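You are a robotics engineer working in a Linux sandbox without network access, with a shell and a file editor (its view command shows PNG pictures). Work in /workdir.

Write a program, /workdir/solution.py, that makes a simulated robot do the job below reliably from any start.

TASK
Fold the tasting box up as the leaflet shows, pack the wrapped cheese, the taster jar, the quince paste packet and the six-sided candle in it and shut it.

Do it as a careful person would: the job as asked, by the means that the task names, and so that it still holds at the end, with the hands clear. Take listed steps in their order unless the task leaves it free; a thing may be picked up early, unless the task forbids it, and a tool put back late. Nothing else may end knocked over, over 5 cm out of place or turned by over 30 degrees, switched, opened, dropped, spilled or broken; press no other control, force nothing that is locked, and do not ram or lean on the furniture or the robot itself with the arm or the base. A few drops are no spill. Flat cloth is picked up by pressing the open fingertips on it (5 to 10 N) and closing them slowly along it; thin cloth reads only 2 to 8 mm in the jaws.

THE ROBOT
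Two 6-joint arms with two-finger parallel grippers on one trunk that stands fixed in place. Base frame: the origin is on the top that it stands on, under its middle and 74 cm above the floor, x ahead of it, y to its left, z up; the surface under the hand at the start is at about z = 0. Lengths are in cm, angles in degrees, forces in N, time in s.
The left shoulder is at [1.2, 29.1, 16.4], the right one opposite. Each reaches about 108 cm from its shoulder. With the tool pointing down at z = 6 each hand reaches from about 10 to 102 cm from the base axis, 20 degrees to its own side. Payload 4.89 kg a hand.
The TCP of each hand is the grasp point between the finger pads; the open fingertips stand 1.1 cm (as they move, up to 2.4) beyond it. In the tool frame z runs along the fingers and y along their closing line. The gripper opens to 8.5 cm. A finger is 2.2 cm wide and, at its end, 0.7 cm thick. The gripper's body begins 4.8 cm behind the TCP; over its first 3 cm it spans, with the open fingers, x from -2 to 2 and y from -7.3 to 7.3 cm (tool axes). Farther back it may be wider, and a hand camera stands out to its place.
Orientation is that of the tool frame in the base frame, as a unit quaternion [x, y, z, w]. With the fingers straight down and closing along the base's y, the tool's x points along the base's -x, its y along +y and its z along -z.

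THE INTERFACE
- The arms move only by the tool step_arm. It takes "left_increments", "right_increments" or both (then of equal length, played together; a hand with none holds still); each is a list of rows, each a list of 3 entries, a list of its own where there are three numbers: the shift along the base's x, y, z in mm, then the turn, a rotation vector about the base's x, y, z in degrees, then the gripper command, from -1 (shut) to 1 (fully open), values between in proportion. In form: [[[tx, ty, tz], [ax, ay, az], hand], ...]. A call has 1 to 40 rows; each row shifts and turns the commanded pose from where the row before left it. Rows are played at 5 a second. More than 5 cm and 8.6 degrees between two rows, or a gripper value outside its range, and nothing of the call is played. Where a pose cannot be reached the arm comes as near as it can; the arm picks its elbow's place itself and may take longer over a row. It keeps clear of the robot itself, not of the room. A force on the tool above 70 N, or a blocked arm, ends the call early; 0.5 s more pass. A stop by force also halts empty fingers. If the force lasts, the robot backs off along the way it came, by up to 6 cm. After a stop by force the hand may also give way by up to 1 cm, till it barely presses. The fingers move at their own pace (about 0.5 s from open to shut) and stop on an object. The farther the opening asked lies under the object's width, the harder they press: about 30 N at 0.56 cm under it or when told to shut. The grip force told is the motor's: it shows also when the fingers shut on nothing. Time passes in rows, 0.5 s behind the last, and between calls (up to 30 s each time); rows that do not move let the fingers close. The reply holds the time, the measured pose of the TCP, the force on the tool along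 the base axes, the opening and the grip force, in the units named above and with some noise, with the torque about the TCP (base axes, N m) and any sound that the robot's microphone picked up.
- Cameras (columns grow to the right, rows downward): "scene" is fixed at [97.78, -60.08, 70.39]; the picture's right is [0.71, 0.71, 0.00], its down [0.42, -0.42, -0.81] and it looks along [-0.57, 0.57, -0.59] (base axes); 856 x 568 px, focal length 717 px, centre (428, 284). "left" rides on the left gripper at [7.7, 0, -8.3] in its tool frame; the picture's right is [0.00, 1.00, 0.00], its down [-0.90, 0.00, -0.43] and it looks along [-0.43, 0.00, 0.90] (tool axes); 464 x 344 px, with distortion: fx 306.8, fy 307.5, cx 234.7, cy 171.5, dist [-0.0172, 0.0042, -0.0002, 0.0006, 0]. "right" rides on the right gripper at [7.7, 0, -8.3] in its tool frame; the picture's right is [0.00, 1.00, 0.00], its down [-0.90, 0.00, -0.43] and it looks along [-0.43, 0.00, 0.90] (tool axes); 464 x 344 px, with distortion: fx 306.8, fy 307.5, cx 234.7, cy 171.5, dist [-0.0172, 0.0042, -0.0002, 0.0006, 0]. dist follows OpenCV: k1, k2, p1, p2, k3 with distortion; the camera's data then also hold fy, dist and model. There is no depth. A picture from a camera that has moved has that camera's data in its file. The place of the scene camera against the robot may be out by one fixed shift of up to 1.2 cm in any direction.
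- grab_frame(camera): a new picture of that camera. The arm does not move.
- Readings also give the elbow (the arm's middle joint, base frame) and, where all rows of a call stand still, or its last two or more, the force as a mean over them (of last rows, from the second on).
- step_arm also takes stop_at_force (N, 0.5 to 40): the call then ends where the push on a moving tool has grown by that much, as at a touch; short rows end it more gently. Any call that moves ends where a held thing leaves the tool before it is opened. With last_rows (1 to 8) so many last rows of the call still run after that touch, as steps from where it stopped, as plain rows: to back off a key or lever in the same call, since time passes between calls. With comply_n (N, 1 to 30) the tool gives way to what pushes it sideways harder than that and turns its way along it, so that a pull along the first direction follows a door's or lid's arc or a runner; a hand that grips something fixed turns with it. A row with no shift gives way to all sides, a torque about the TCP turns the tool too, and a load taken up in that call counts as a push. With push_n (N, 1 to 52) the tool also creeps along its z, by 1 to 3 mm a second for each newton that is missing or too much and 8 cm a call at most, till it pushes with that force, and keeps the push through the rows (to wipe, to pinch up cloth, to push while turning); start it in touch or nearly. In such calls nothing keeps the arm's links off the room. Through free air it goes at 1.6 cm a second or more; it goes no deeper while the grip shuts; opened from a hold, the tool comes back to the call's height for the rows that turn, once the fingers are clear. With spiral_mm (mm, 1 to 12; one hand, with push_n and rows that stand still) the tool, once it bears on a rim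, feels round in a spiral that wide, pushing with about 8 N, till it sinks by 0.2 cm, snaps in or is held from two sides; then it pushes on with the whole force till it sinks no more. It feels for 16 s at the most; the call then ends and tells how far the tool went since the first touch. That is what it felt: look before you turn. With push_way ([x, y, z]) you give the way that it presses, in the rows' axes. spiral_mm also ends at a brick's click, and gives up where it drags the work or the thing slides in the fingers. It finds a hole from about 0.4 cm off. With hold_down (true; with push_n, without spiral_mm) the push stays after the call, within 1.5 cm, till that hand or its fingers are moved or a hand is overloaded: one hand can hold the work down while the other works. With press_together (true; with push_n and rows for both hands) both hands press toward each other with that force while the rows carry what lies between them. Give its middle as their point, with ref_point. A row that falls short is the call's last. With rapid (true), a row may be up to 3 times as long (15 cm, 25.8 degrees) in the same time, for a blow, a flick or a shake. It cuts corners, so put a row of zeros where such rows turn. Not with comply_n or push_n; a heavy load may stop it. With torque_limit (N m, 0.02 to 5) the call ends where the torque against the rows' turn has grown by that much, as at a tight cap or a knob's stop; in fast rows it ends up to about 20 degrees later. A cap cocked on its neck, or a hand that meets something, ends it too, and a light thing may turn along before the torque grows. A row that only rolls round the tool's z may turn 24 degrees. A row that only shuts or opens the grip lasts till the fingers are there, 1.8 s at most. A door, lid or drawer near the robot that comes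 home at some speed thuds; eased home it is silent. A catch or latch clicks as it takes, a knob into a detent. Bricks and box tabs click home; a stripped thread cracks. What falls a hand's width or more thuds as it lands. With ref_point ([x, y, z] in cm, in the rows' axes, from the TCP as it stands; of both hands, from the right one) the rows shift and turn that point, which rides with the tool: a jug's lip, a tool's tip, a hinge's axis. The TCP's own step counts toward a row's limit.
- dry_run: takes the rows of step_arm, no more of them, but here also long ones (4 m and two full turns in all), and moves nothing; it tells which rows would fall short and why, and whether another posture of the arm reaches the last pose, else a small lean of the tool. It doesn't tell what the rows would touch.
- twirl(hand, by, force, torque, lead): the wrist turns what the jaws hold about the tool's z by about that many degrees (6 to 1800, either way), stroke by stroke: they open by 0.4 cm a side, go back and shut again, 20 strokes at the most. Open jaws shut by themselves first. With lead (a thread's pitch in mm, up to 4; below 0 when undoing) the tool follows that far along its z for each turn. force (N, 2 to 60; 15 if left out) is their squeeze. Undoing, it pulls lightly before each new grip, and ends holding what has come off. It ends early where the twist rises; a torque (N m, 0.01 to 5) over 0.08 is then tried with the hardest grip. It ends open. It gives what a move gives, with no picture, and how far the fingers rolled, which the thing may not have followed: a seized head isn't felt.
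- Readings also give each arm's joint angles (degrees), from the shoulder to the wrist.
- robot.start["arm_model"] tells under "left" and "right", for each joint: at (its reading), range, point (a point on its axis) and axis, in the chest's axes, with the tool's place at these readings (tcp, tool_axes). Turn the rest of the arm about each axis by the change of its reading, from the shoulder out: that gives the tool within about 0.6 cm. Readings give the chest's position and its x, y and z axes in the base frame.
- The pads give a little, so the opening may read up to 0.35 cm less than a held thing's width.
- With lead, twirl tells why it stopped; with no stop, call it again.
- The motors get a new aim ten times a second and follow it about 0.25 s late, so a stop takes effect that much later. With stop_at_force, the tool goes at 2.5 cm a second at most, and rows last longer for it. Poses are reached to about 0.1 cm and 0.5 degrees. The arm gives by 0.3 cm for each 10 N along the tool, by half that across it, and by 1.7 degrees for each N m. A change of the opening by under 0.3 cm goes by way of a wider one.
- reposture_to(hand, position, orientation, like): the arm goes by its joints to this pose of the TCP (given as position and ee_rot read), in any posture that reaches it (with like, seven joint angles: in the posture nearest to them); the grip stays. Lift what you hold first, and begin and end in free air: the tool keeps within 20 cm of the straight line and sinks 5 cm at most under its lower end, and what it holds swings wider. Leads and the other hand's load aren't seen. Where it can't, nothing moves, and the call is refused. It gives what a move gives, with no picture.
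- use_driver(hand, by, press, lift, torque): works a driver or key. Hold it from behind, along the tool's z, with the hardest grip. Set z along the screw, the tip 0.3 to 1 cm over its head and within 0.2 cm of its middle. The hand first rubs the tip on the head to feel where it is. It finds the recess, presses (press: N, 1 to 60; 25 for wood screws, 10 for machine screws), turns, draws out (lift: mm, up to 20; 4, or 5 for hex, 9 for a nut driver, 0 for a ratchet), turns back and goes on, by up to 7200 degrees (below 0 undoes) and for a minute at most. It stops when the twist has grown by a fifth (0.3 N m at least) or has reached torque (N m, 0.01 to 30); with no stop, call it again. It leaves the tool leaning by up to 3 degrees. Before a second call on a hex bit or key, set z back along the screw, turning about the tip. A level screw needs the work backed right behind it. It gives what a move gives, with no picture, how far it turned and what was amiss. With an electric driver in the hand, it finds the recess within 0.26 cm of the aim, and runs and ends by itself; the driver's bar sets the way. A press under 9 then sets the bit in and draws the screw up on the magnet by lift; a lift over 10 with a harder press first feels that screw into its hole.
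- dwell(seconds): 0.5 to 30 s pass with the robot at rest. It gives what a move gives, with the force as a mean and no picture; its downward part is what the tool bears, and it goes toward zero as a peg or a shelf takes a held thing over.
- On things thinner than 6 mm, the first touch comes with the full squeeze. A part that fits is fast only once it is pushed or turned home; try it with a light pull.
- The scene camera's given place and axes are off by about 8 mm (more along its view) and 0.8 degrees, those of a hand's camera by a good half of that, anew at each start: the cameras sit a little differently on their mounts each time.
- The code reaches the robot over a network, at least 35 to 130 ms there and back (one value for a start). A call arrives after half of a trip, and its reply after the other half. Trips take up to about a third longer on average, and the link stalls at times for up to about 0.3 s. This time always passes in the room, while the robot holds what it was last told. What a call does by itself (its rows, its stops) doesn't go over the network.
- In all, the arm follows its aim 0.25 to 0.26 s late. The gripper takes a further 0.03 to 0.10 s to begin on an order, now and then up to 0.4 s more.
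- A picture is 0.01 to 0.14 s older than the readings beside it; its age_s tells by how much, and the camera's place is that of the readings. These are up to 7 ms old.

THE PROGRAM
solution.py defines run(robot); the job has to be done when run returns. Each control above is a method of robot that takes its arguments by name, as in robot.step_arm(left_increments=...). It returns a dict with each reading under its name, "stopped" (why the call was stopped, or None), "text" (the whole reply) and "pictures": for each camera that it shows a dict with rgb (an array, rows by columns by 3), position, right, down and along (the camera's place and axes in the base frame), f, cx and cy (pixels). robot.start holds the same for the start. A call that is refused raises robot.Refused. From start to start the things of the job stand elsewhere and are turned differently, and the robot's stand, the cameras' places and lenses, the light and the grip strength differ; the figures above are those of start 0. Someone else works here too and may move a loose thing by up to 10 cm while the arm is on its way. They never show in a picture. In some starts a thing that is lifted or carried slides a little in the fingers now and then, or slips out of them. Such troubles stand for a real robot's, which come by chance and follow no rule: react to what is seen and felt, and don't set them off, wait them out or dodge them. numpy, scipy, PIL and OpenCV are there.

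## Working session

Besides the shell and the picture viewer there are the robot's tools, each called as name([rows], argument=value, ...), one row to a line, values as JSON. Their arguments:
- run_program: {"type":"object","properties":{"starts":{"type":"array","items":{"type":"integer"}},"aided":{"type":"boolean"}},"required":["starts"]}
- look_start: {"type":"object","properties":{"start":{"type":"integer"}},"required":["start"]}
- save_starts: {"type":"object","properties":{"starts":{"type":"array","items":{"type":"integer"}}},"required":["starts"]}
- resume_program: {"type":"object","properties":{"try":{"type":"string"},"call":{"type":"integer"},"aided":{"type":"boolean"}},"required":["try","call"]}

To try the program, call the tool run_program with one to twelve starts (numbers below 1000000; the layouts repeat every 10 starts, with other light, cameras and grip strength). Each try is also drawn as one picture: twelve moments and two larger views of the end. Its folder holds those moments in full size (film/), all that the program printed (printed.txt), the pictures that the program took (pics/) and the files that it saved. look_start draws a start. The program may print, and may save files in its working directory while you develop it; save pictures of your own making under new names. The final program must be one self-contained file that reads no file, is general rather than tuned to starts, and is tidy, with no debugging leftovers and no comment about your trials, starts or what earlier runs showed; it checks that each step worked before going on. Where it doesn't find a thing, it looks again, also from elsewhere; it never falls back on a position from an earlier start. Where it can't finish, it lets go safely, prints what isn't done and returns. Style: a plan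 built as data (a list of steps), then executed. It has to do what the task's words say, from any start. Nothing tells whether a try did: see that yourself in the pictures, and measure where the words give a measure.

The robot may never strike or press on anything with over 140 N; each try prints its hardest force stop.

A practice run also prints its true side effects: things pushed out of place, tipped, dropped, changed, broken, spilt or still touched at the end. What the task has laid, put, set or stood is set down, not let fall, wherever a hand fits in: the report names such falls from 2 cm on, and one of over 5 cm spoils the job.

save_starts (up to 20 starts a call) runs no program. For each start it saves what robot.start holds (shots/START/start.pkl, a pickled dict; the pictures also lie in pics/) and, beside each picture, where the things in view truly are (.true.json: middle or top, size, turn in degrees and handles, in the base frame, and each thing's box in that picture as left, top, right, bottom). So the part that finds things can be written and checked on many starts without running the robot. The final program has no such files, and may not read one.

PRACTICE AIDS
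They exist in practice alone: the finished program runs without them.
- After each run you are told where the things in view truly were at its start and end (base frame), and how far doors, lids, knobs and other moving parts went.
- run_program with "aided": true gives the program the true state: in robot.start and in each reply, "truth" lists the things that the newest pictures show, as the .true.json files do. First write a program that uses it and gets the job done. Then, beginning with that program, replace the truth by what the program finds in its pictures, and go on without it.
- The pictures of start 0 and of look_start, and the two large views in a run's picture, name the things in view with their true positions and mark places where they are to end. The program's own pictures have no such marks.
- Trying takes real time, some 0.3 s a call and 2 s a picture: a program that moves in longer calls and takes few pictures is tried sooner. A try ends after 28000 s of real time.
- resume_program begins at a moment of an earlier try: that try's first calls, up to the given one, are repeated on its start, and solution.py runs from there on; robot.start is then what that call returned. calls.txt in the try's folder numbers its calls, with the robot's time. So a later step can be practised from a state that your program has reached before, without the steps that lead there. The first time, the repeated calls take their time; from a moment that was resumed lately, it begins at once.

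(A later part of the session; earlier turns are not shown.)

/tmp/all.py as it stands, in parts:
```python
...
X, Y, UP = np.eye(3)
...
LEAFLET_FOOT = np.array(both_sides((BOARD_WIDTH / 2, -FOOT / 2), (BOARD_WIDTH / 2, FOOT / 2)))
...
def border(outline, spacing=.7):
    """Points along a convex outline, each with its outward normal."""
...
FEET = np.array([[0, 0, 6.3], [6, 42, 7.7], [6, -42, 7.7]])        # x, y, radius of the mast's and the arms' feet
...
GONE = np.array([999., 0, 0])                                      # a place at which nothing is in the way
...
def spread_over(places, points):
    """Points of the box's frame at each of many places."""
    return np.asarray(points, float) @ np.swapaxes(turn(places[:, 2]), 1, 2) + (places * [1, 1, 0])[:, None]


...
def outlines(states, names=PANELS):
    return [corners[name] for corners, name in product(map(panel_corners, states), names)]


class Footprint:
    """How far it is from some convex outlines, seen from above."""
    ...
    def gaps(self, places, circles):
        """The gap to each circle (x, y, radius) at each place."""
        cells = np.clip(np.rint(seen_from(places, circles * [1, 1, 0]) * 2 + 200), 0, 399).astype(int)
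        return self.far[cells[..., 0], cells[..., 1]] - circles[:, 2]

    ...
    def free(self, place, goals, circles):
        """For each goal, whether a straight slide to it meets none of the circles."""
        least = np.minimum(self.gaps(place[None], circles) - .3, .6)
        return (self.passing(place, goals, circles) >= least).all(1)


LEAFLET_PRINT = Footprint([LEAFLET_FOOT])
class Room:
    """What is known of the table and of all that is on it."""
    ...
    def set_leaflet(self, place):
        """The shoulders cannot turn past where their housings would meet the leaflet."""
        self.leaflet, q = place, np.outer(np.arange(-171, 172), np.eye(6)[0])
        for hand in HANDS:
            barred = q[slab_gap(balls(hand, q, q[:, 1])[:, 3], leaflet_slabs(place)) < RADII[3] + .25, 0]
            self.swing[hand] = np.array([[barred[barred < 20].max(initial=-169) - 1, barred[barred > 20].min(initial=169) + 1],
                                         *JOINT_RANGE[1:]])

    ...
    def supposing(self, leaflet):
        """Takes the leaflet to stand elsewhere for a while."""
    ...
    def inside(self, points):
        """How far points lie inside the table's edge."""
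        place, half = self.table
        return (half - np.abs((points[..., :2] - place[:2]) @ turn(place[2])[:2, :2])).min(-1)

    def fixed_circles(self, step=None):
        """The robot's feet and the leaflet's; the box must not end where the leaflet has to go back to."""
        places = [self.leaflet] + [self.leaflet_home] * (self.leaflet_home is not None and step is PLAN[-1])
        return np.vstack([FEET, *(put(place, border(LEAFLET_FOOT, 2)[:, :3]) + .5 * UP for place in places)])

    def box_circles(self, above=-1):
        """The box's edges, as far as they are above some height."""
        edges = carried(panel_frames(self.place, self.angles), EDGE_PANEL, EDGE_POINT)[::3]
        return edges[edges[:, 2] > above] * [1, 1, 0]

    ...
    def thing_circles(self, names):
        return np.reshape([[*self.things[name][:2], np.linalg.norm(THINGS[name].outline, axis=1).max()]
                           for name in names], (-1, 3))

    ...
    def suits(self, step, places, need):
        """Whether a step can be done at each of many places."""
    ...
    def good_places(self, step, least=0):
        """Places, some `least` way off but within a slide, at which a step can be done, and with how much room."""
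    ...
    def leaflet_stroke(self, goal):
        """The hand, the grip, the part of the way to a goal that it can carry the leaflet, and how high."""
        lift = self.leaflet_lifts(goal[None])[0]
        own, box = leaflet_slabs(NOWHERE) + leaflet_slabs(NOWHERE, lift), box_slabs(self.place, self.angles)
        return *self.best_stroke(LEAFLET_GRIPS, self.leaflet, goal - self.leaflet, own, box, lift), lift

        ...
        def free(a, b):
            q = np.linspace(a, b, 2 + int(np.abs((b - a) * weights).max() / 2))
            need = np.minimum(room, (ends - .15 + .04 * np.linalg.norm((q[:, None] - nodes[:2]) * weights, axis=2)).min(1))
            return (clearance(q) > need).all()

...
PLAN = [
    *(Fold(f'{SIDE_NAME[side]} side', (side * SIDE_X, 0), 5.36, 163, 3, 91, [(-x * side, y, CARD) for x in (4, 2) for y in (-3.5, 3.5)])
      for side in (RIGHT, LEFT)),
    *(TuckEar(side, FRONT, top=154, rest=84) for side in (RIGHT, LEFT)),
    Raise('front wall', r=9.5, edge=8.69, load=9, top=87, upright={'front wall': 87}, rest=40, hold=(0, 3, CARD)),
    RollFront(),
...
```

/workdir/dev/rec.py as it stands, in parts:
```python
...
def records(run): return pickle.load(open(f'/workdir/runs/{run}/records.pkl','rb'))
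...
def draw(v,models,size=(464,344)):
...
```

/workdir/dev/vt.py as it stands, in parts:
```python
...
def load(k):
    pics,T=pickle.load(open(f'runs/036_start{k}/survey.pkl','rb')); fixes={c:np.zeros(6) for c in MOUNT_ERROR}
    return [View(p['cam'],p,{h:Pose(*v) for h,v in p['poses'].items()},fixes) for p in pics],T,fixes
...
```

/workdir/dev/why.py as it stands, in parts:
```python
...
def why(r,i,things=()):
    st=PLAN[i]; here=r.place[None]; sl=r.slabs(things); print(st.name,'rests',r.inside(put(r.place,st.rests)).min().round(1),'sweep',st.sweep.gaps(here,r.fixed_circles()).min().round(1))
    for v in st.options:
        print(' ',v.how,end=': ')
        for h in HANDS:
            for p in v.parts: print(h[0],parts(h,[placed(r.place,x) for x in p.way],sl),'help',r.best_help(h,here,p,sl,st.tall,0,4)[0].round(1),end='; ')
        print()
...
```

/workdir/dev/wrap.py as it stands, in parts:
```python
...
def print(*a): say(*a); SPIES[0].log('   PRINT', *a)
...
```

```bash
cd /workdir && cat > /tmp/t.py <<'E'
exec(open('/workdir/dev/why.py').read())
recs=pickle.load(open('/workdir/runs/055_start30/records.pkl','rb'))
s=[r for r in recs if r['kind']=='step' and r['i']==17][0]['state']
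r=Room()
for k,v in s.items():
    if k in vars(r): setattr(r,k,v)
r.set_leaflet(r.leaflet); print(r.place,r.leaflet,r.fence,r.swing['left'][0],r.swing['right'][0])
i=int(sys.argv[1]); L_=[]
for yaw in range(-180,180,15):
    P=np.array([(x,y,yaw) for x in range(12,64,3) for y in range(-60,61,4)],float); t=time.time()
    a=P[r.suits(PLAN[i],P,.9)]; b=a[r.suits(PLAN[i],a,2.1)] if len(a) else a
    r.place=np.array([45,0,yaw]); L_.append(draw(r,[(a,(0,140,255),2),(b,(0,120,0),3)],S=2,title=f'{yaw} {len(a)} {len(b)}')[:,80:])
    print(yaw,len(a),len(b),end=' | ')
cv2.imwrite(f'/workdir/v/m{i}.png',np.vstack([np.hstack(L_[k:k+8]) for k in (0,8,16)]))
E
python3 /tmp/t.py 16 > /tmp/o1 & python3 /tmp/t.py 17; wait; echo; cat /tmp/o1; T=1 python3 dev/rec.py 055_start38 88
```

```text
[ 37.3 -24.9  -7.9] [17.3  1.3 89. ] (np.float64(-76.2), np.float64(75.7)) [-26. 170.] [-170.  170.]
-180 4 0 | -165 21 0 | -150 17 1 | -135 5 0 | -120 0 0 | -105 0 0 | -90 0 0 | -75 0 0 | -60 0 0 | -45 0 0 | -30 0 0 | -15 0 0 | 0 0 0 | 15 0 0 | 30 0 0 | 45 0 0 | 60 0 0 | 75 0 0 | 90 0 0 | 105 0 0 | 120 0 0 | 135 0 0 | 150 0 0 | 165 0 0 | 
[ 37.3 -24.9  -7.9] [17.3  1.3 89. ] (np.float64(-76.2), np.float64(75.7)) [-26. 170.] [-170.  170.]
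-180 57 20 | -165 38 20 | -150 45 31 | -135 37 30 | -120 25 14 | -105 0 0 | -90 0 0 | -75 0 0 | -60 5 0 | -45 7 0 | -30 7 0 | -15 13 0 | 0 21 0 | 15 7 0 | 30 1 0 | 45 0 0 | 60 0 0 | 75 0 0 | 90 0 0 | 105 0 0 | 120 0 0 | 135 0 0 | 150 5 0 | 165 36 4 | 88 True [  -0.09   -0.03 -360.12] {'right side': (90, 90), 'right back ear': (93, 93), 'right front ear': (90, 90), 'left side': (90, 91), 'left back ear': (93, 92), 'left front ear': (90, 90), 'front wall': (90, 90), 'wall top': (90, 80), 'inner wall': (90, 99), 'back wall': (4, 4), 'right wing': (90, 93), 'left wing': (64, 94), 'base': (1, 999)}
```

View /workdir/v/m17.png

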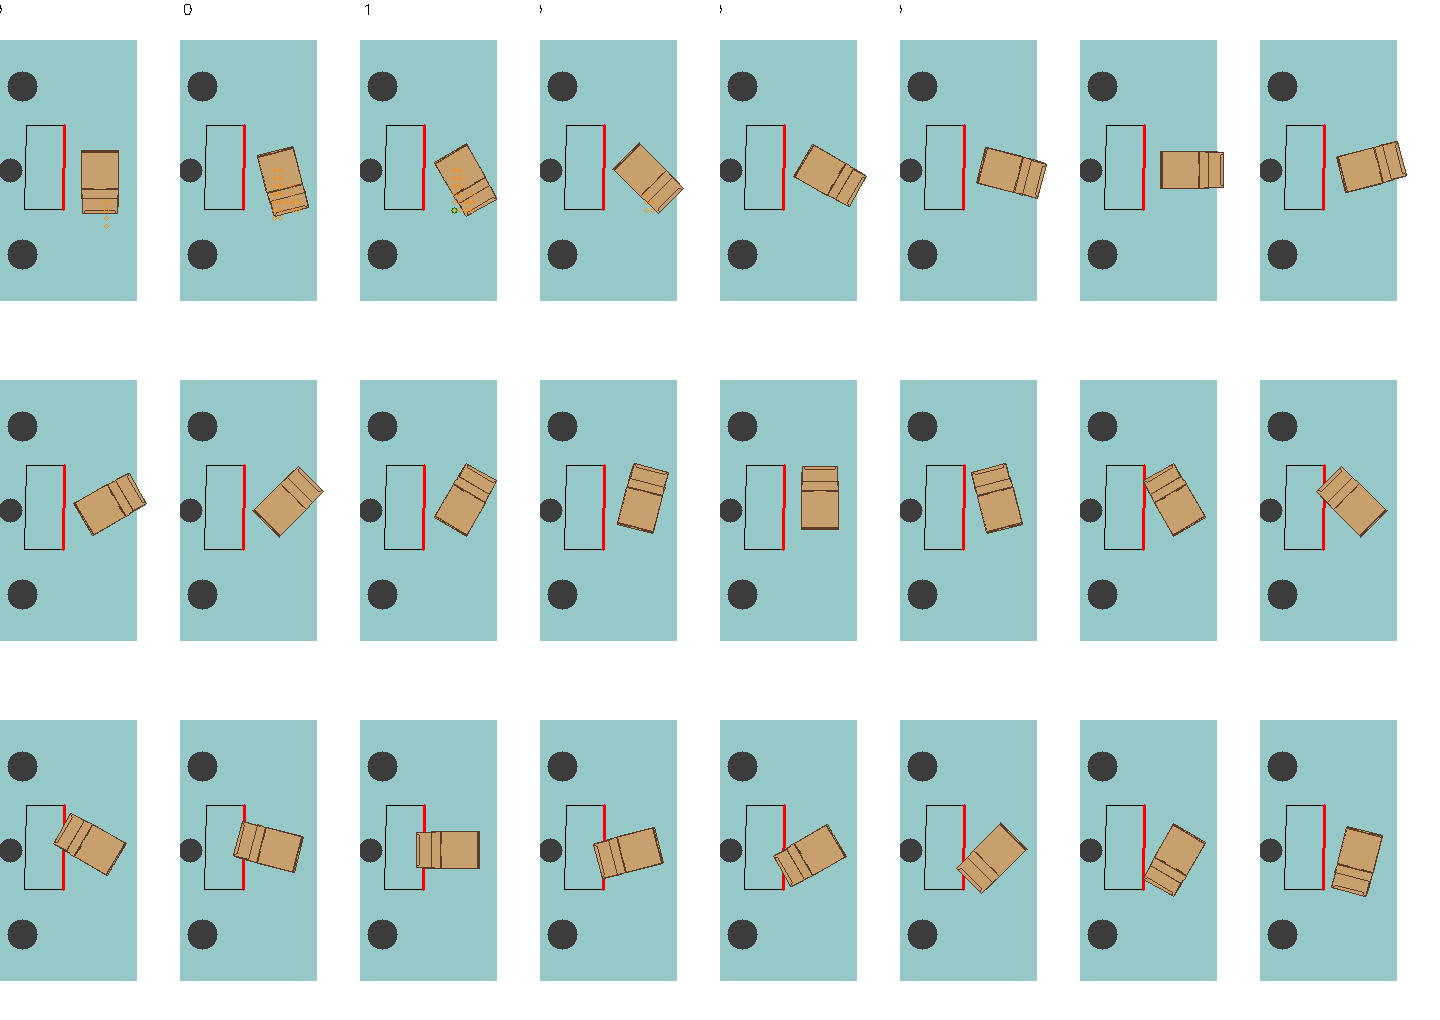

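View /workdir/v/a.png

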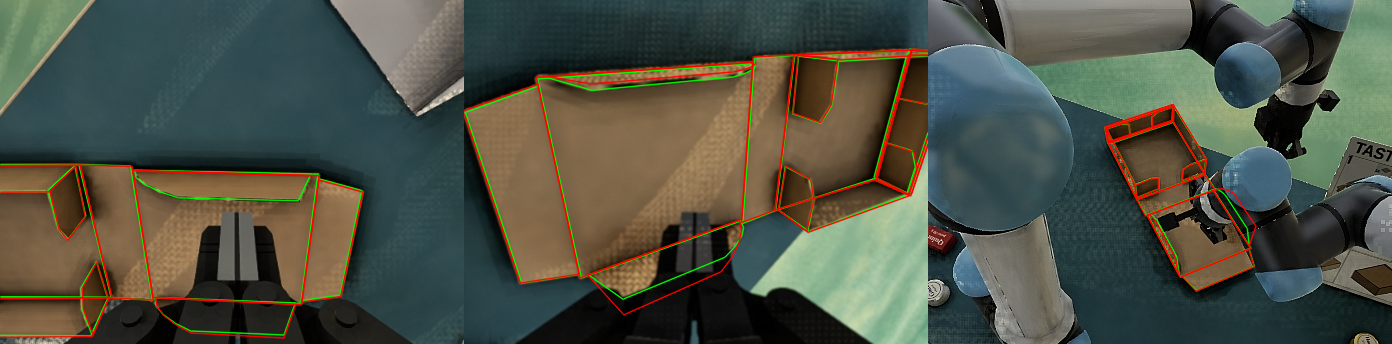

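```bash
cd /workdir && cat > /tmp/t.py <<'E'
exec(open('/workdir/dev/why.py').read())
recs=pickle.load(open('/workdir/runs/055_start30/records.pkl','rb'))
s=[r for r in recs if r['kind']=='step' and r['i']==17][0]['state']
r=Room()
for k,v in s.items():
    if k in vars(r): setattr(r,k,v)
r.set_leaflet(r.leaflet); self=r; step=PLAN[17]
with r.supposing(GONE): places,need=r.good_places(step)
print(len(places),need,places.min(0),places.max(0))
home, foot = self.leaflet, LEAFLET_PRINT
goals = home + np.array(list(product(range(-40, 41, 4), range(-70, 71, 5), [0])))
goals = goals[self.inside(spread_over(goals, border(LEAFLET_FOOT, 9)[:, :3])).min(1) > 2]; print(len(goals))
a=(foot.gaps(goals, np.vstack([self.thing_circles(self.things), self.box_circles()])).min(1) > 1.6); b=foot.free(self.leaflet, goals, np.vstack([FEET, self.box_circles(6.5)]) + UP)
print(a.sum(),b.sum(),(a&b).sum()); box=Footprint(outlines([r.angles]))
for g in goals[a&b]:
    st=r.leaflet_stroke(g)
    with r.supposing(g):
        back=r.leaflet_stroke(home)[2]; f=box.free(r.place,places,r.fixed_circles()); n=(r.suits(step,places[f][:150],need).sum(),r.suits(step,places[f][:150],.9).sum()) if st[2]==1 else '-'
    print(g,st[0],round(st[2],1),round(back,1),f.sum(),n,end=' | ')
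E
python3 /tmp/t.py; grep -E "LEAFLET|leaflet=" runs/055_start39/log.txt | cut -c1-150; for k in 31 35 39; do grep -E "CHOICE|== 1[67]" runs/055_start$k/log.txt | awk '/== 16/{f=1} f' | tr '\n' ' '; echo; done
```

```text
943 2.1 [ 13.3 -45.9 -67.9] [55.3 17.1  7.1]
204
100 3 1
[17.3  1.3 89. ] left 1.0 1.0 674 (np.int64(0), np.int64(0)) | 2 4s survey<survey L9 tip(-3.85,15.65,43.82) w8.53 F(0,-0,-1) R9 tip(-8.88,-59.13,43.81) w8.52 F(0,1,0) | at=(48.8,-20.9,-8.0) cheese=(61.1,-45.7,1.4,
   LEAFLET True (17.6,1.2,89.0)
561 1117s travel<bring R17 tip(-0.06,-16.00,13.08) w0.00 F(-1,0,-0) | leaflet=(18.6,1.4,13.3,87.0)  
562 1124s travel<bring L32 tip(0.72,22.00,17.00) w0.00 F(-0,0,0) | at=(44.9,5.8,-37.5) leaflet=(18.7,1.4,13.3,86.0)  
581 1154s travel<let_go L6 tip(0.04,7.83,21.08) w8.51 F(0,0,-1) | leaflet=(18.8,1.4,13.3,86.0)  
== 16 fold the lid forward at call 610    CHOICE left (90, 180) 2.1 cpu 0 == 17 shut the box at call 626    CHOICE left (1, 30) 0.9 cpu 21 
== 16 fold the lid forward at call 508    CHOICE left (90, 180) 1.6 cpu 98 == 17 shut the box at call 555    CHOICE left (1, 30) 1.0 cpu 16 
== 16 fold the lid forward at call 516    CHOICE left (125, 180) 1.6 cpu 31 == 17 shut the box at call 546    CHOICE left (1, 30) 0.9 cpu 21 
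```

```bash
cd /workdir && wc -l src/*.py && cat src/g_job.py
```

```text
   207 src/a_geometry.py
    97 src/b_motion.py
   121 src/c_box.py
   356 src/d_sight.py
   346 src/e_room.py
   414 src/f_steps.py
   550 src/g_job.py
  2091 total


# ---------------------------------------------------------------- doing the job

SPREADS = {'base': 4, 'back wall': 10, 'lid': 8, 'flap': 8}        # how far resting angles may be off; others: 3
ROUND = (90, 0), (20, 0), (-50, 0), (-125, 0), (-175, 0), (-165, 28)
SECOND_ROUND = (-150, 0), (-90, 0), (-15, 0), (55, 0), (120, 0)
DRAG = .68                                                         # the blank follows a fingertip on it by this share


class Job:
    """The robot at work: looking, getting about, and what the steps have in common."""

    def __init__(self, robot):
        self.robot, self.arms, self.room = robot, Arms(robot), Room()
        self.fixes = {camera: np.zeros(6) for camera in CAMERAS}
        self.in_touch = set()

    # ---- getting about

    def balls_of(self, hand):
        return arm_balls(hand, [self.arms.pose(hand)])[0]

    def clear_at(self, hand, poses, second=None):
        """How clear an arm would be at some poses of all that is known, and of the second arm's balls."""
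        B, clear = self.room.clear_at(hand, poses, self.room.slabs(self.room.things, box=True))
        return clear if second is None else np.fmin(clear, apart(B, second))

    def travel(self, hand, goal):
        """Takes a hand to a pose through free air; tells whether there was a way."""
        for _ in range(3):
            start = self.arms.pose(hand)
            if np.linalg.norm(start.p - goal.p) < .4 and np.linalg.norm(start.R - goal.R) < .03:
                break
            for room in (2.2, 1., .2):
                path = self.room.route(hand, start, goal, self.balls_of(other(hand)), max(start.w, goal.w), room)
                if path is not None:
                    break
            else:
                return False
            q = np.vstack([np.linspace(a, b, 2 + int(np.abs(b - a).max() / 6))[1:] for a, b in zip(path, path[1:])])
            with suppress(OutOfReach):
                self.arms.go(hand, *(Pose(p, R, goal.w) for p, R in zip(*tool_at(hand, q))), speed=4.5, still=2)
            self.arms.settle(hand)
        if self.arms.aim[hand].w != goal.w:
            self.arms.shift(hand, 0, goal.w, still=2)
        return np.linalg.norm(self.arms.pose(hand).p - goal.p) < .4

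    def make_way(self, hand, poses, swept=()):
        """Moves an arm aside, if need be, so that the other hand can go to some poses and sweep some slabs."""
        q = np.array([joints(other(hand), pose.p, pose.R) for pose in (self.arms.pose(other(hand)), *poses)])
        q = q[np.isfinite(q).all(1)]
        q = np.vstack([q[:1], *(np.linspace(a, b, 6)[1:] for a, b in zip(q, q[1:]))])
        wanted = balls(other(hand), q, np.full(len(q), OPEN))
        here = self.balls_of(hand)
        if apart(wanted, here).min() > 4 and (slab_gap(here, swept) - RADII)[2:].min() > 2:
            return
        now = joints(hand, *self.arms.pose(hand)[:2])
        q = np.array([(a, b, c, b + c, 90, np.clip(now[5], -150, 150)) for a in range(-135, 136, 15) for b in (-45, -30, -15, 0, 15) for c in (70, 90, 110, 125)])
        B, clear = self.room.clearance(hand, q, np.full(len(q), OPEN), [*self.room.slabs(box=True), *swept])
        between = apart(B[:, None], wanted).min(1)
        cost = (np.linalg.norm((q - now)[:, :3], axis=1) - 8 * np.minimum(between, 14) - 40 * np.minimum(between, 2)
                + 999 * ((clear < 3) | (B[:, -1, 2] < 22)))
        if not any(self.travel(hand, Pose(*tool_at(hand, q[i]), self.arms.aim[hand].w)) for i in np.argsort(cost)[[0, 1, 3, 7, 15]]):
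            raise NoWay(f'the {hand} arm cannot make way')

    def bring(self, goals, stay=None):
        """Takes hands to poses in free air; an arm that is in the way moves aside, unless it has to stay."""
        left = dict(goals)
        for _ in range(3):
            for hand in [*left, *left]:
                if hand in left and self.travel(hand, left[hand]):
                    del left[hand]
            if not left:
                return
            hand = next(iter(left))
            if other(hand) == stay:
                break
            self.make_way(other(hand), [moved(left[hand], 8 * UP), left[hand]])
            left = {hand: goals[hand], **goals}
        raise NoWay('there is no way for the arms')

    def get_to(self, hand, pose, *later, swept=()):
        """Takes one hand to a pose, with the other arm out of the way of that and of some later ones, if it can."""
        with suppress(NoWay):
            self.make_way(other(hand), [pose, *later], swept)
            self.bring({hand: pose})
            return True
        return False

    def clearest(self, hand, poses, second=None):
        """The first of some poses that is well clear."""
        return poses[np.minimum(self.clear_at(hand, poses, second), 2.4).argmax()]

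    def above(self, hand, pose, heights, second=None):
        return self.clearest(hand, [moved(pose, height * UP) for height in heights], second)

    def go(self, hand, *way, **options):
        """Moves along poses of the box's frame."""
        return self.arms.go(hand, *(placed(self.room.place, pose) for pose in way), **options)

    def tip(self, hand):
        pose = self.arms.pose(hand)
        return take(self.room.place, pose.p + tip_length(pose.w) * pose.R[:, 2])

    def force(self, hand):
        return self.arms.force(hand) @ turn(self.room.place[2])

    def let_go(self, *hands):
        """Lifts hands off the box, and on to where their cameras overlook it."""
        for hand in hands:
            if hand in self.in_touch:
                self.arms.back_off(hand, 7 * UP)
                self.in_touch.remove(hand)
            self.arms.settle(hand)
            self.travel(hand, self.above(hand, self.arms.aim[hand], (10, 6, 3, 0), self.balls_of(other(hand))))

    def retreat(self):
        """After trouble: sets down what is held, opens the fingers a little and draws them back along themselves."""
        for hand in HANDS:
            pose, grips = self.arms.pose(hand), self.arms.last[hand + '_grasp_force'] > 5
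            if hand not in self.in_touch and pose.p[2] < 32:
                self.arms.settle(hand)
                if grips and pose.w > 3:
                    self.arms.go(hand, moved(self.arms.aim[hand], -pose.p[2] * UP), speed=.5, still=0, stop_at_force=4)
                self.arms.shift(hand, 0, min(OPEN, pose.w + 1.5) if pose.w > .15 else None, still=2)
                self.arms.back_off(hand, -6 * pose.R[:, 2])
        self.let_go(*HANDS)

    # ---- looking

    def look(self, *cameras):
        poses = {hand: self.arms.pose(hand) for hand in HANDS}
        return [View(camera, self.robot.grab_frame(camera=camera)['pictures'][camera], poses, self.fixes) for camera in cameras]

    def look_at(self, hand, point, azimuth, height=31):
        """A view of a point by a hand's camera, as near as can be from the side of an azimuth."""
        hows = np.array(list(product((0, 20, 35), range(-180, 180, 20), range(-120, 121, 20))))
        poses = [leaning(point + height * UP + 11 * heading(azimuth + side) + height * sind(lean) * heading(azimuth + towards),
                         lean, azimuth + towards, side - towards, OPEN) for lean, towards, side in hows]
        cost = 3 * hows[:, 0] + np.abs(hows[:, 2]) + 999 * (self.clear_at(hand, poses) < 3)
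        for i in np.argsort(cost)[:31:10]:
            if cost[i] < 999 and self.get_to(hand, poses[i]):
                return self.look(hand)
        return []

    def look_round(self, looks=ROUND):
        """Views from high up, with the hands turned to each of some azimuths and raised towards it."""
        views = []
        for azimuth, raised in looks:
            ahead = {hand: heading(azimuth) * MIRROR[hand] for hand in HANDS}
            self.bring({hand: Pose([34, 27, 45] * MIRROR[hand], tool(way * sind(raised) - UP * cosd(raised), -way), OPEN)
                        for hand, way in ahead.items()})
            views += self.look(*HANDS)
        return views + self.look('scene')

    def search(self, views, pattern, cell, yaws, near=None, within=13, taken=()):
        """The score and place of a pattern, near a place or anywhere on the table, but not at places that are taken."""
        def allowed(spots):
            off = np.linalg.norm(spots[..., None, :] - barred[:, :2], axis=-1) - barred[:, 2]
            return (self.room.inside(spots) > -1) & (off > 1.5).all(-1)

        barred = np.vstack([FEET, *((x, y, 2.5) for x, y, _ in taken)])
        middle, half = self.room.table
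        middle, half = (middle, np.abs(turn(middle[2])[:2, :2]) @ half) if near is None else (near, within)
        return match(views, pattern, np.column_stack([middle[:2] - half, middle[:2] + half]).ravel(), cell, yaws, allowed)

    def find_leaflet(self, views):
        score, place = self.search(views, leaflet_pattern(), 1, range(0, 360, 4))
        if score > .3:
            self.room.set_leaflet(self.search(views, leaflet_pattern(), .5, place[2] + np.arange(-6, 7), place, 3)[1])
        return score > .3

    def find_thing(self, name, views, near=None):
        """Looks for a thing away from the other ones; tells whether it was found."""
        thing, room = THINGS[name], self.room
        others = [place for known, place in {**room.things, **room.packed_places()}.items() if known != name]
        place = self.search(views, thing_pattern(thing, .25), .5, np.arange(0, thing.period, 15), near, 13, others)[1]
        place = self.search(views, thing_pattern(thing, .1), .1, place[2] + np.arange(-12, 13, 3) * (thing.period > 15), place, 1)[1]
        found = self.search(views, thing_pattern(thing, .1, 0), .1, place[2:], place, .2)[0] > .56
        if found:
            room.things[name] = place
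        return found

    def survey(self):
        """Finds the table and all on it, and sets the cameras' mounts right by the blank's outline."""
        room = self.room
        views = self.look('scene')
        self.arms.play({hand: [self.above(hand, moved(self.arms.aim[hand], -self.arms.aim[hand].p[2] * UP), (45, 40, 35))] for hand in HANDS})
        for looks in (ROUND, SECOND_ROUND):
            views += self.look_round(looks)
            room.set_table(*find_table(views))
            score, place = self.search(views, box_pattern({}), 1, range(-180, 180, 4))
            if score < .5:
                continue
            room.place = fit_box(views, place, {}, {}, (2, 1, .5, .3), CAMERAS).place
            if all([self.find_leaflet(views)] + [self.find_thing(name, views) for name in ('candle', 'cheese', 'quince paste', 'jar')]):
                break
        if room.place is None:
            raise Trouble('the box was not found')
        for hand, (y, side) in product(HANDS, ((-8, 80), (22, -80))):
            point = put(room.place, y * Y)
            home = SHOULDER * MIRROR[hand] - point
            views += self.look_at(hand, point, np.degrees(np.arctan2(home[1], home[0])) + side)
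        room.place = fit_box(views, room.place, {}, {}, (1, .5, .3, .3), CAMERAS).place

    def measure(self, views, unsure):
        """Fits the box's place and angles to some views; tells whether they show enough of it."""
        room = self.room
        loose = {name: SPREADS.get(name, 3) for name in [*room.angles, *unsure, *['base'] * ('back wall' in room.angles)]
                 if name in unsure or name not in room.locked}
        angles, fits = {**room.angles, **room.locked}, []
        for wide in (False, True):
            fit = fit_box(views, *search_box(views, room.inside, room.place, angles, loose, unsure, wide), loose)
            if fit.share > .25 and fit.count > 30 and max(fit.doubt['x'], fit.doubt['y'], fit.doubt['yaw'] / 4) < .15:
                fits.append(fit)
            if fits and fit.share > .4:
                break
        if fits:
            room.place, room.angles = max(fits, key=lambda fit: fit.share)[:2]
        return bool(fits)

    def locate(self, unsure=(), near=None):
        """Finds the box's place and angles anew; hands that are free look from elsewhere if need be."""
        views = self.look(*CAMERAS)
        for hand, azimuth in [(None, 0), *product([hand for hand in HANDS if not self.in_touch], (90, 270))]:
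            views += self.look_at(hand, put(self.room.place, 5 * Y), azimuth) if hand else []
            if self.measure(views, list(unsure)):
                break
        else:
            raise Trouble('the box cannot be seen well enough')
        if near is not None and np.abs((self.room.place - near) * [1, 1, .4]).max() > 1.5:
            raise Trouble('the box has moved')

    # ---- what the steps have in common

    def take_up(self, step, choice):
        """Brings the hands near to where a step begins and finds the box from there."""
        place, hand, second = self.room.place, choice.hand, other(choice.hand)
        way = [placed(place, pose) for pose in choice.ways[0]]
        if choice.helps[0]:
            seat = placed(place, choice.helps[0][0])
            seats = [moved(seat, height * UP) for height in ((8, 6, 4, 2) if seat.p[2] < 9 else (0, 3))]
        else:
            self.make_way(second, way)
            seat, seats = self.arms.pose(second), [self.arms.pose(second)]
        poses = [moved(way[0], height * UP) for height in range(0, 13, 2)]
        seated, *hovering = arm_balls(second, [seat, *seats])
        clear = np.minimum(np.minimum(self.clear_at(second, seats)[:, None], self.clear_at(hand, poses, seated)),
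                           [self.clear_at(hand, poses, some) for some in hovering])
        own = self.clear_at(hand, poses)
        merit = np.minimum(clear, 2.4) + .01 * np.arange(len(poses))
        i, j = best_index(np.where(np.minimum.accumulate(own) >= min(own[0], .3), merit, -99))
        goals = {second: seats[i], hand: poses[j]}
        self.bring(goals)
        self.locate(near=place)
        self.bring(goals)

    def hold_down(self, hand, seat):
        self.go(hand, moved(seat, 1.4 * UP))
        if not self.arms.touch(hand, -2.5 * UP):
            raise Trouble('the holding hand felt no card')
        self.in_touch.add(hand)
        self.arms.press(hand, -UP, 48, hold_down=True, comply_n=2)

    def feel_table(self, hand, pose):
        """The height to ask of fingertips, now just over a pose, so that they brush the table."""
        self.arms.touch(hand, placed(self.room.place, moved(pose, -.4 * UP)).p - self.arms.aim[hand].p)
        floor = self.tip(hand)[2] - .06
        if floor < -.2:
            self.go(hand, pose, still=3)
            floor = -self.tip(hand)[2]
        return floor

    def skim(self, hand, pose, inward):
        """Comes up to the card's edge, which a pose just touches, clear of the table: fingertips would judder on it."""
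        self.go(hand, *(moved(pose, up * UP - out * inward) for out, up in ((.7, .17), (.1, .17), (.1, .08), (.1, 0))), speed=.3)

    def bear_on(self, hand, pose, inward, load):
        """Presses fingers on the card's edge, which a pose just touches; gives how far past it they aim."""
        depth = load / 35
        for _ in range(7):
            self.go(hand, moved(pose, depth * inward), speed=CREEP, still=3)
            lack = load + self.force(hand) @ inward
            if -.17 * load < lack < .1 * load:
                return depth
            depth += min(.3, (lack + .5) / 30)
        raise Trouble("the fingers did not get a purchase on the card's edge")

    # ---- moving the box and the things

    def drag(self, hand, grip, place, move, what, lift=0.):
        """Pinches an upright edge of something at a place and makes a move with it."""
        self.arms.go(hand, placed(place, grip), speed=1.5)
        self.arms.shift(hand, 0, 0, still=4)
        if not .1 < self.arms.width(hand) < 1:
            raise Trouble(f'the fingers missed {what}')
        way = [placed(place + t * move, moved(grip, lift * UP, 0)) for t in steps(0, 1, .04)]
        self.arms.go(hand, *way, moved(way[-1], -lift * UP), speed=1, still=2)
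        self.arms.shift(hand, 0, grip.w, still=2)

    def stroke(self, goal):
        """Slides the box towards a goal: by a side wall, or by a fingertip on it while it is flat."""
        room = self.room
        walls = [side for side in (RIGHT, LEFT) if room.angles.get(f'{SIDE_NAME[side]} side', 0) > 70]
        move = goal - room.place
        if walls:
            grips = [leaning((side * 9.3, y, 3.4), lean, *how, 2.4) for lean in (0, 20, 38) for side in walls
                     for y in (0, -5, 5) for how in product((90, 270), (0, 180))]
            grips = [way[0] for way in sparing([[moved(grip, up * UP) for up in (0, 4, 8, 12)] for grip in grips], [room.angles])]
        else:
            grips = [leaning((0, y, CARD), lean, *how) for lean in (5, 22, 40) for y in (0, 5)
                     for how in product(range(0, 360, 45), range(0, 360, 90))]
            move = move * [1, 1, 0] * min(1 / DRAG, 14 / np.linalg.norm(move[:2]))
        hand, grip, part = room.best_stroke(grips, room.place, move, box_slabs(NOWHERE, room.angles), room.slabs())
        place, move = room.place, part * move
        if not part or not self.get_to(hand, self.above(hand, placed(place, grip), (14, 10, 7)),
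                                       *(placed(place + t * move, moved(grip, up * UP)) for t in (0, .5, 1) for up in (0, 12))):
            raise Trouble('no hand can slide the box')
        self.locate(near=place)
        self.bring({hand: placed(room.place, moved(grip, 7 * UP))})
        if walls:
            self.drag(hand, grip, room.place, move, 'the side wall')
        else:
            self.go(hand, moved(grip, 1.4 * UP))
            self.arms.touch(hand, -2.5 * UP)
            self.arms.press(hand, -UP, 12)
            self.arms.shift(hand, move, speed=.8, push_n=12, push_way=[0, 0, -1])
        room.place = room.place + move * (1 if walls else DRAG)
        self.in_touch.add(hand)
        self.let_go(hand)
        self.locate()

    def slide(self, goal):
        room = self.room
        for name in compress(list(room.things), room.in_the_way(goal[None])[0]):
            self.park(name, goal)
        for _ in range(7):
            left = (goal - room.place) * [1, 1, .4 if room.angles else 0]
            if np.abs(left).max() < .8:
                break
            self.stroke(goal)

    def move_leaflet(self, goal):
        """Carries the leaflet by its top edge, just over the table."""
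        room = self.room
        for _ in range(6):
            self.find_leaflet(self.look(*CAMERAS) + self.look_at(HANDS[int(room.leaflet[1] < 0)], put(room.leaflet, 14 * UP - 4 * Y), room.leaflet[2] - 90))
            place = room.leaflet
            if np.abs((goal - place) * [1, 1, .2]).max() < 2.5:
                return
            hand, grip, part, lift = room.leaflet_stroke(goal)
            move = part * (goal - place)
            later = [placed(place + t * move, grip) for t in (0, .5, 1)]
            swept = [slab for t in steps(0, 1, .1) for up in (0, lift) for slab in leaflet_slabs(place + t * move, up)]
            if not part or not self.get_to(hand, placed(place, moved(grip, 7 * UP)), *later, swept=swept):
                break
            try:
                self.drag(hand, grip, place, move, 'the leaflet', lift)
                self.arms.back_off(hand, 7 * UP)
                room.set_leaflet(place + move)
            except Trouble as trouble:
                print(trouble)
                self.retreat()
        raise Trouble('the leaflet cannot be moved')

    def make_room(self, works):
        """Moves the leaflet aside so that something works; tells whether there was such a place for it."""
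        room = self.room
        goal = room.leaflet_aside(works)
        if goal is not None:
            room.leaflet_home = room.leaflet if room.leaflet_home is None else room.leaflet_home
            self.move_leaflet(goal)
        return goal is not None

    def room_for(self, step):
        """Moves the leaflet aside if that gives the box a place for a step; tells whether it did."""
        room = self.room
        with room.supposing(GONE):
            places, need = room.good_places(step)
        places, box = room.random.permutation(places)[:300], Footprint(outlines([room.angles]))

        def works():
            return (box.free(room.place, places, room.fixed_circles()) & room.suits(step, places, need)).any()

        return len(places) > 0 and self.make_room(works)

    def reach_for(self, name, goals, grips):
        """Brings a hand over a thing and sees it from there; gives the hand, its grip, the thing's place and a goal."""
        room, period, sure = self.room, THINGS[name].period, False
        for _ in range(4):
            for hand, grip, start, goal in room.carries(name, goals, grips)[:5]:
                wide = placed(start, moved(grip, w=OPEN))
                overs = [moved(wide, height * unit(UP - slant * wide.R[:, 2])) for slant in (3, 1, 0) for height in (15, 12, 10)]
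                if self.get_to(hand, self.clearest(hand, overs),
                               *(placed(place, moved(grip, up * UP)) for place in (start, goal) for up in (0, 12))):
                    break
            else:
                return None
            seen = self.find_thing(name, self.look(hand), start) or sure
            if not seen:
                self.seek(name)
            sure = np.linalg.norm((room.things[name] - start)[:2]) < 1.5
            if seen and sure:
                spin = (room.things[name][2] - start[2] + period / 2) % period - period / 2
                return hand, grip, np.array([*room.things[name][:2], start[2] + spin]), goal
        raise Trouble(f'the {name} does not stay put')

    def carry(self, name, goals, grips):
        """Takes a thing to one of some goals; tells whether a hand could reach both."""
        room, arms = self.room, self.arms
        found = self.reach_for(name, goals, grips)
        if not found:
            return False
        hand, grip, place, goal = found
        wide, tight = moved(grip, w=min(OPEN, grip.w + 2)), moved(grip, w=grip.w - 1)
        arms.go(hand, placed(place, moved(wide, 6 * UP)))
        if arms.go(hand, placed(place, wide), speed=.5, stop_at_force=6):
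            raise Trouble(f'the fingers came down on something by the {name}')
        arms.go(hand, placed(place, tight), still=4)
        del room.things[name]
        try:
            self.check_held(hand, name, grip.w)
            arms.shift(hand, 8 * UP)
            self.check_held(hand, name, grip.w)
            arrived = self.travel(hand, placed(goal, moved(tight, 8 * UP)))
            self.check_held(hand, name, grip.w)
            if not arrived or not self.set_down(hand, goal, tight):
                self.bring({hand: placed(place, moved(tight, 8 * UP))})
                self.set_down(hand, place, tight)
            else:
                place = goal
            arms.shift(hand, 0, grip.w + 1, still=3)
            arms.back_off(hand, 8 * UP)
        finally:
            room.things[name] = place
        return place is goal

    def set_down(self, hand, place, grip):
        """Lowers a held thing till it touches; tells whether it got down to the table or the tray's floor."""
        if self.arms.go(hand, placed(place, moved(grip, 1.8 * UP)), speed=.5, still=0, stop_at_force=5):
            return False
        self.arms.touch(hand, -2.5 * UP)
        return True

    def check_held(self, hand, name, width):
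        if abs(self.arms.width(hand) - width) > .75:
            raise Trouble(f'the {name} is not in the fingers')

    def seek(self, name):
        """Looks for a thing that is not where it was, from farther and farther off."""
        room = self.room
        near = room.things.get(name)
        if near is not None:
            hand = HANDS[int(near[1] < 0)]
            if self.find_thing(name, self.look_at(hand, near * [1, 1, 0], 180, 36) + self.look('scene'), near):
                return
        if not self.find_thing(name, self.look_round()):
            raise Trouble(f'the {name} was not found')

    def park(self, name, goal, hands=HANDS):
        """Sets a thing down out of the box's way, where one of some hands can take it again upright."""
        room, grips = self.room, all_grasps(name)

        def works():
            goals = room.free_places(name, goal, hands)
            return len(goals) and room.carries(name, goals, grips)

        if not (works() or self.make_room(works)) or not self.carry(name, room.free_places(name, goal, hands), grips):
            raise Trouble(f'the {name} cannot be moved to a better place')

    def pack(self, name, slots):
        room, upright = self.room, [grasp(name, roll=roll) for roll in (0, 180)]
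        if name not in room.things:
            self.seek(name)
        goals = np.array([[*put(room.place, slot * [1, 1, 0])[:2], room.place[2] + slot[2]] for slot in slots])
        if not self.carry(name, goals, upright):
            self.park(name, room.place, [hand for hand in HANDS if room.clear_at(hand, [placed(goal, upright[0]) for goal in goals], room.slabs())[1].max() > TIGHT])
            if not self.carry(name, goals, upright):
                raise Trouble(f'no hand can pack the {name}')
        hand = min(HANDS, key=lambda hand: np.linalg.norm(self.arms.pose(hand).p - goals[0] * [1, 1, 0]))
        self.let_go(hand)
        if not self.find_thing(name, self.look(hand), goals[0]):
            self.seek(name)
        spot = take(room.place, room.things[name] * [1, 1, 0])
        if np.abs(spot).max() < 7:
            room.packed[name] = spot
            del room.things[name]

    def arrange(self, coming):
        """The way to do the next step; the box is slid and things are put aside if they have to be."""
        room, step, slides = self.room, coming[0], 0
        for _ in range(10):
            loose = [name for name in room.things if name != getattr(step, 'thing', None)]
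            choice, bare = room.choose(step, loose), room.choose(step, [])
            afresh = not slides and room.failures in (2, 4) and room.angles.get('lid', 0) < 60
            if afresh or not slides and (not bare or bare.score < ROOMY) or not bare and slides < 3:
                slides += 1
                goal = room.better_place(coming, 4 * afresh)
                if goal is not None:
                    self.slide(goal)
                elif not bare and self.room_for(step):
                    slides = 0
            elif choice:
                return choice
            elif bare and loose:
                self.park(min(loose, key=lambda name: (room.choose(step, [name]) or (0,))[0]), room.place)
        raise Trouble('there is no room for it')

    def do(self, coming):
        """Does the first of the coming steps and checks it; tells whether it came off in a few tries."""
        step, known = coming[0], True
        for self.room.failures in range(7):
            try:
                if not known:
                    self.retreat()
                    self.locate(step.accepts)
                if self.room.failures and step.needs and not step.needs.done(self.room):
                    step.needs.do(self, self.arrange([step.needs, *coming]))
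                    self.locate(step.accepts)
                step.do(self, self.arrange(coming))
                self.locate(step.accepts)
                if step.done(self.room):
                    return True
                print(f'{step.name}: it did not stay')
                known = True
            except Trouble as trouble:
                print(f'{step.name}: {trouble}')
                known = False
        return False


def run(robot):
    angles = {}
    for step in PLAN:
        step.prepare(angles)
        angles = step.after
    job, coming = Job(robot), list(PLAN)
    try:
        job.survey()
        while coming and job.do(coming):
            del coming[0]
        if job.room.leaflet_home is not None and not coming:
            job.move_leaflet(job.room.leaflet_home)
    except (Trouble, robot.Refused) as trouble:
        print(trouble)
    if coming:
        with suppress(Trouble, robot.Refused):
            job.retreat()
        print('Not done: ' + '; '.join(step.name for step in coming))
```

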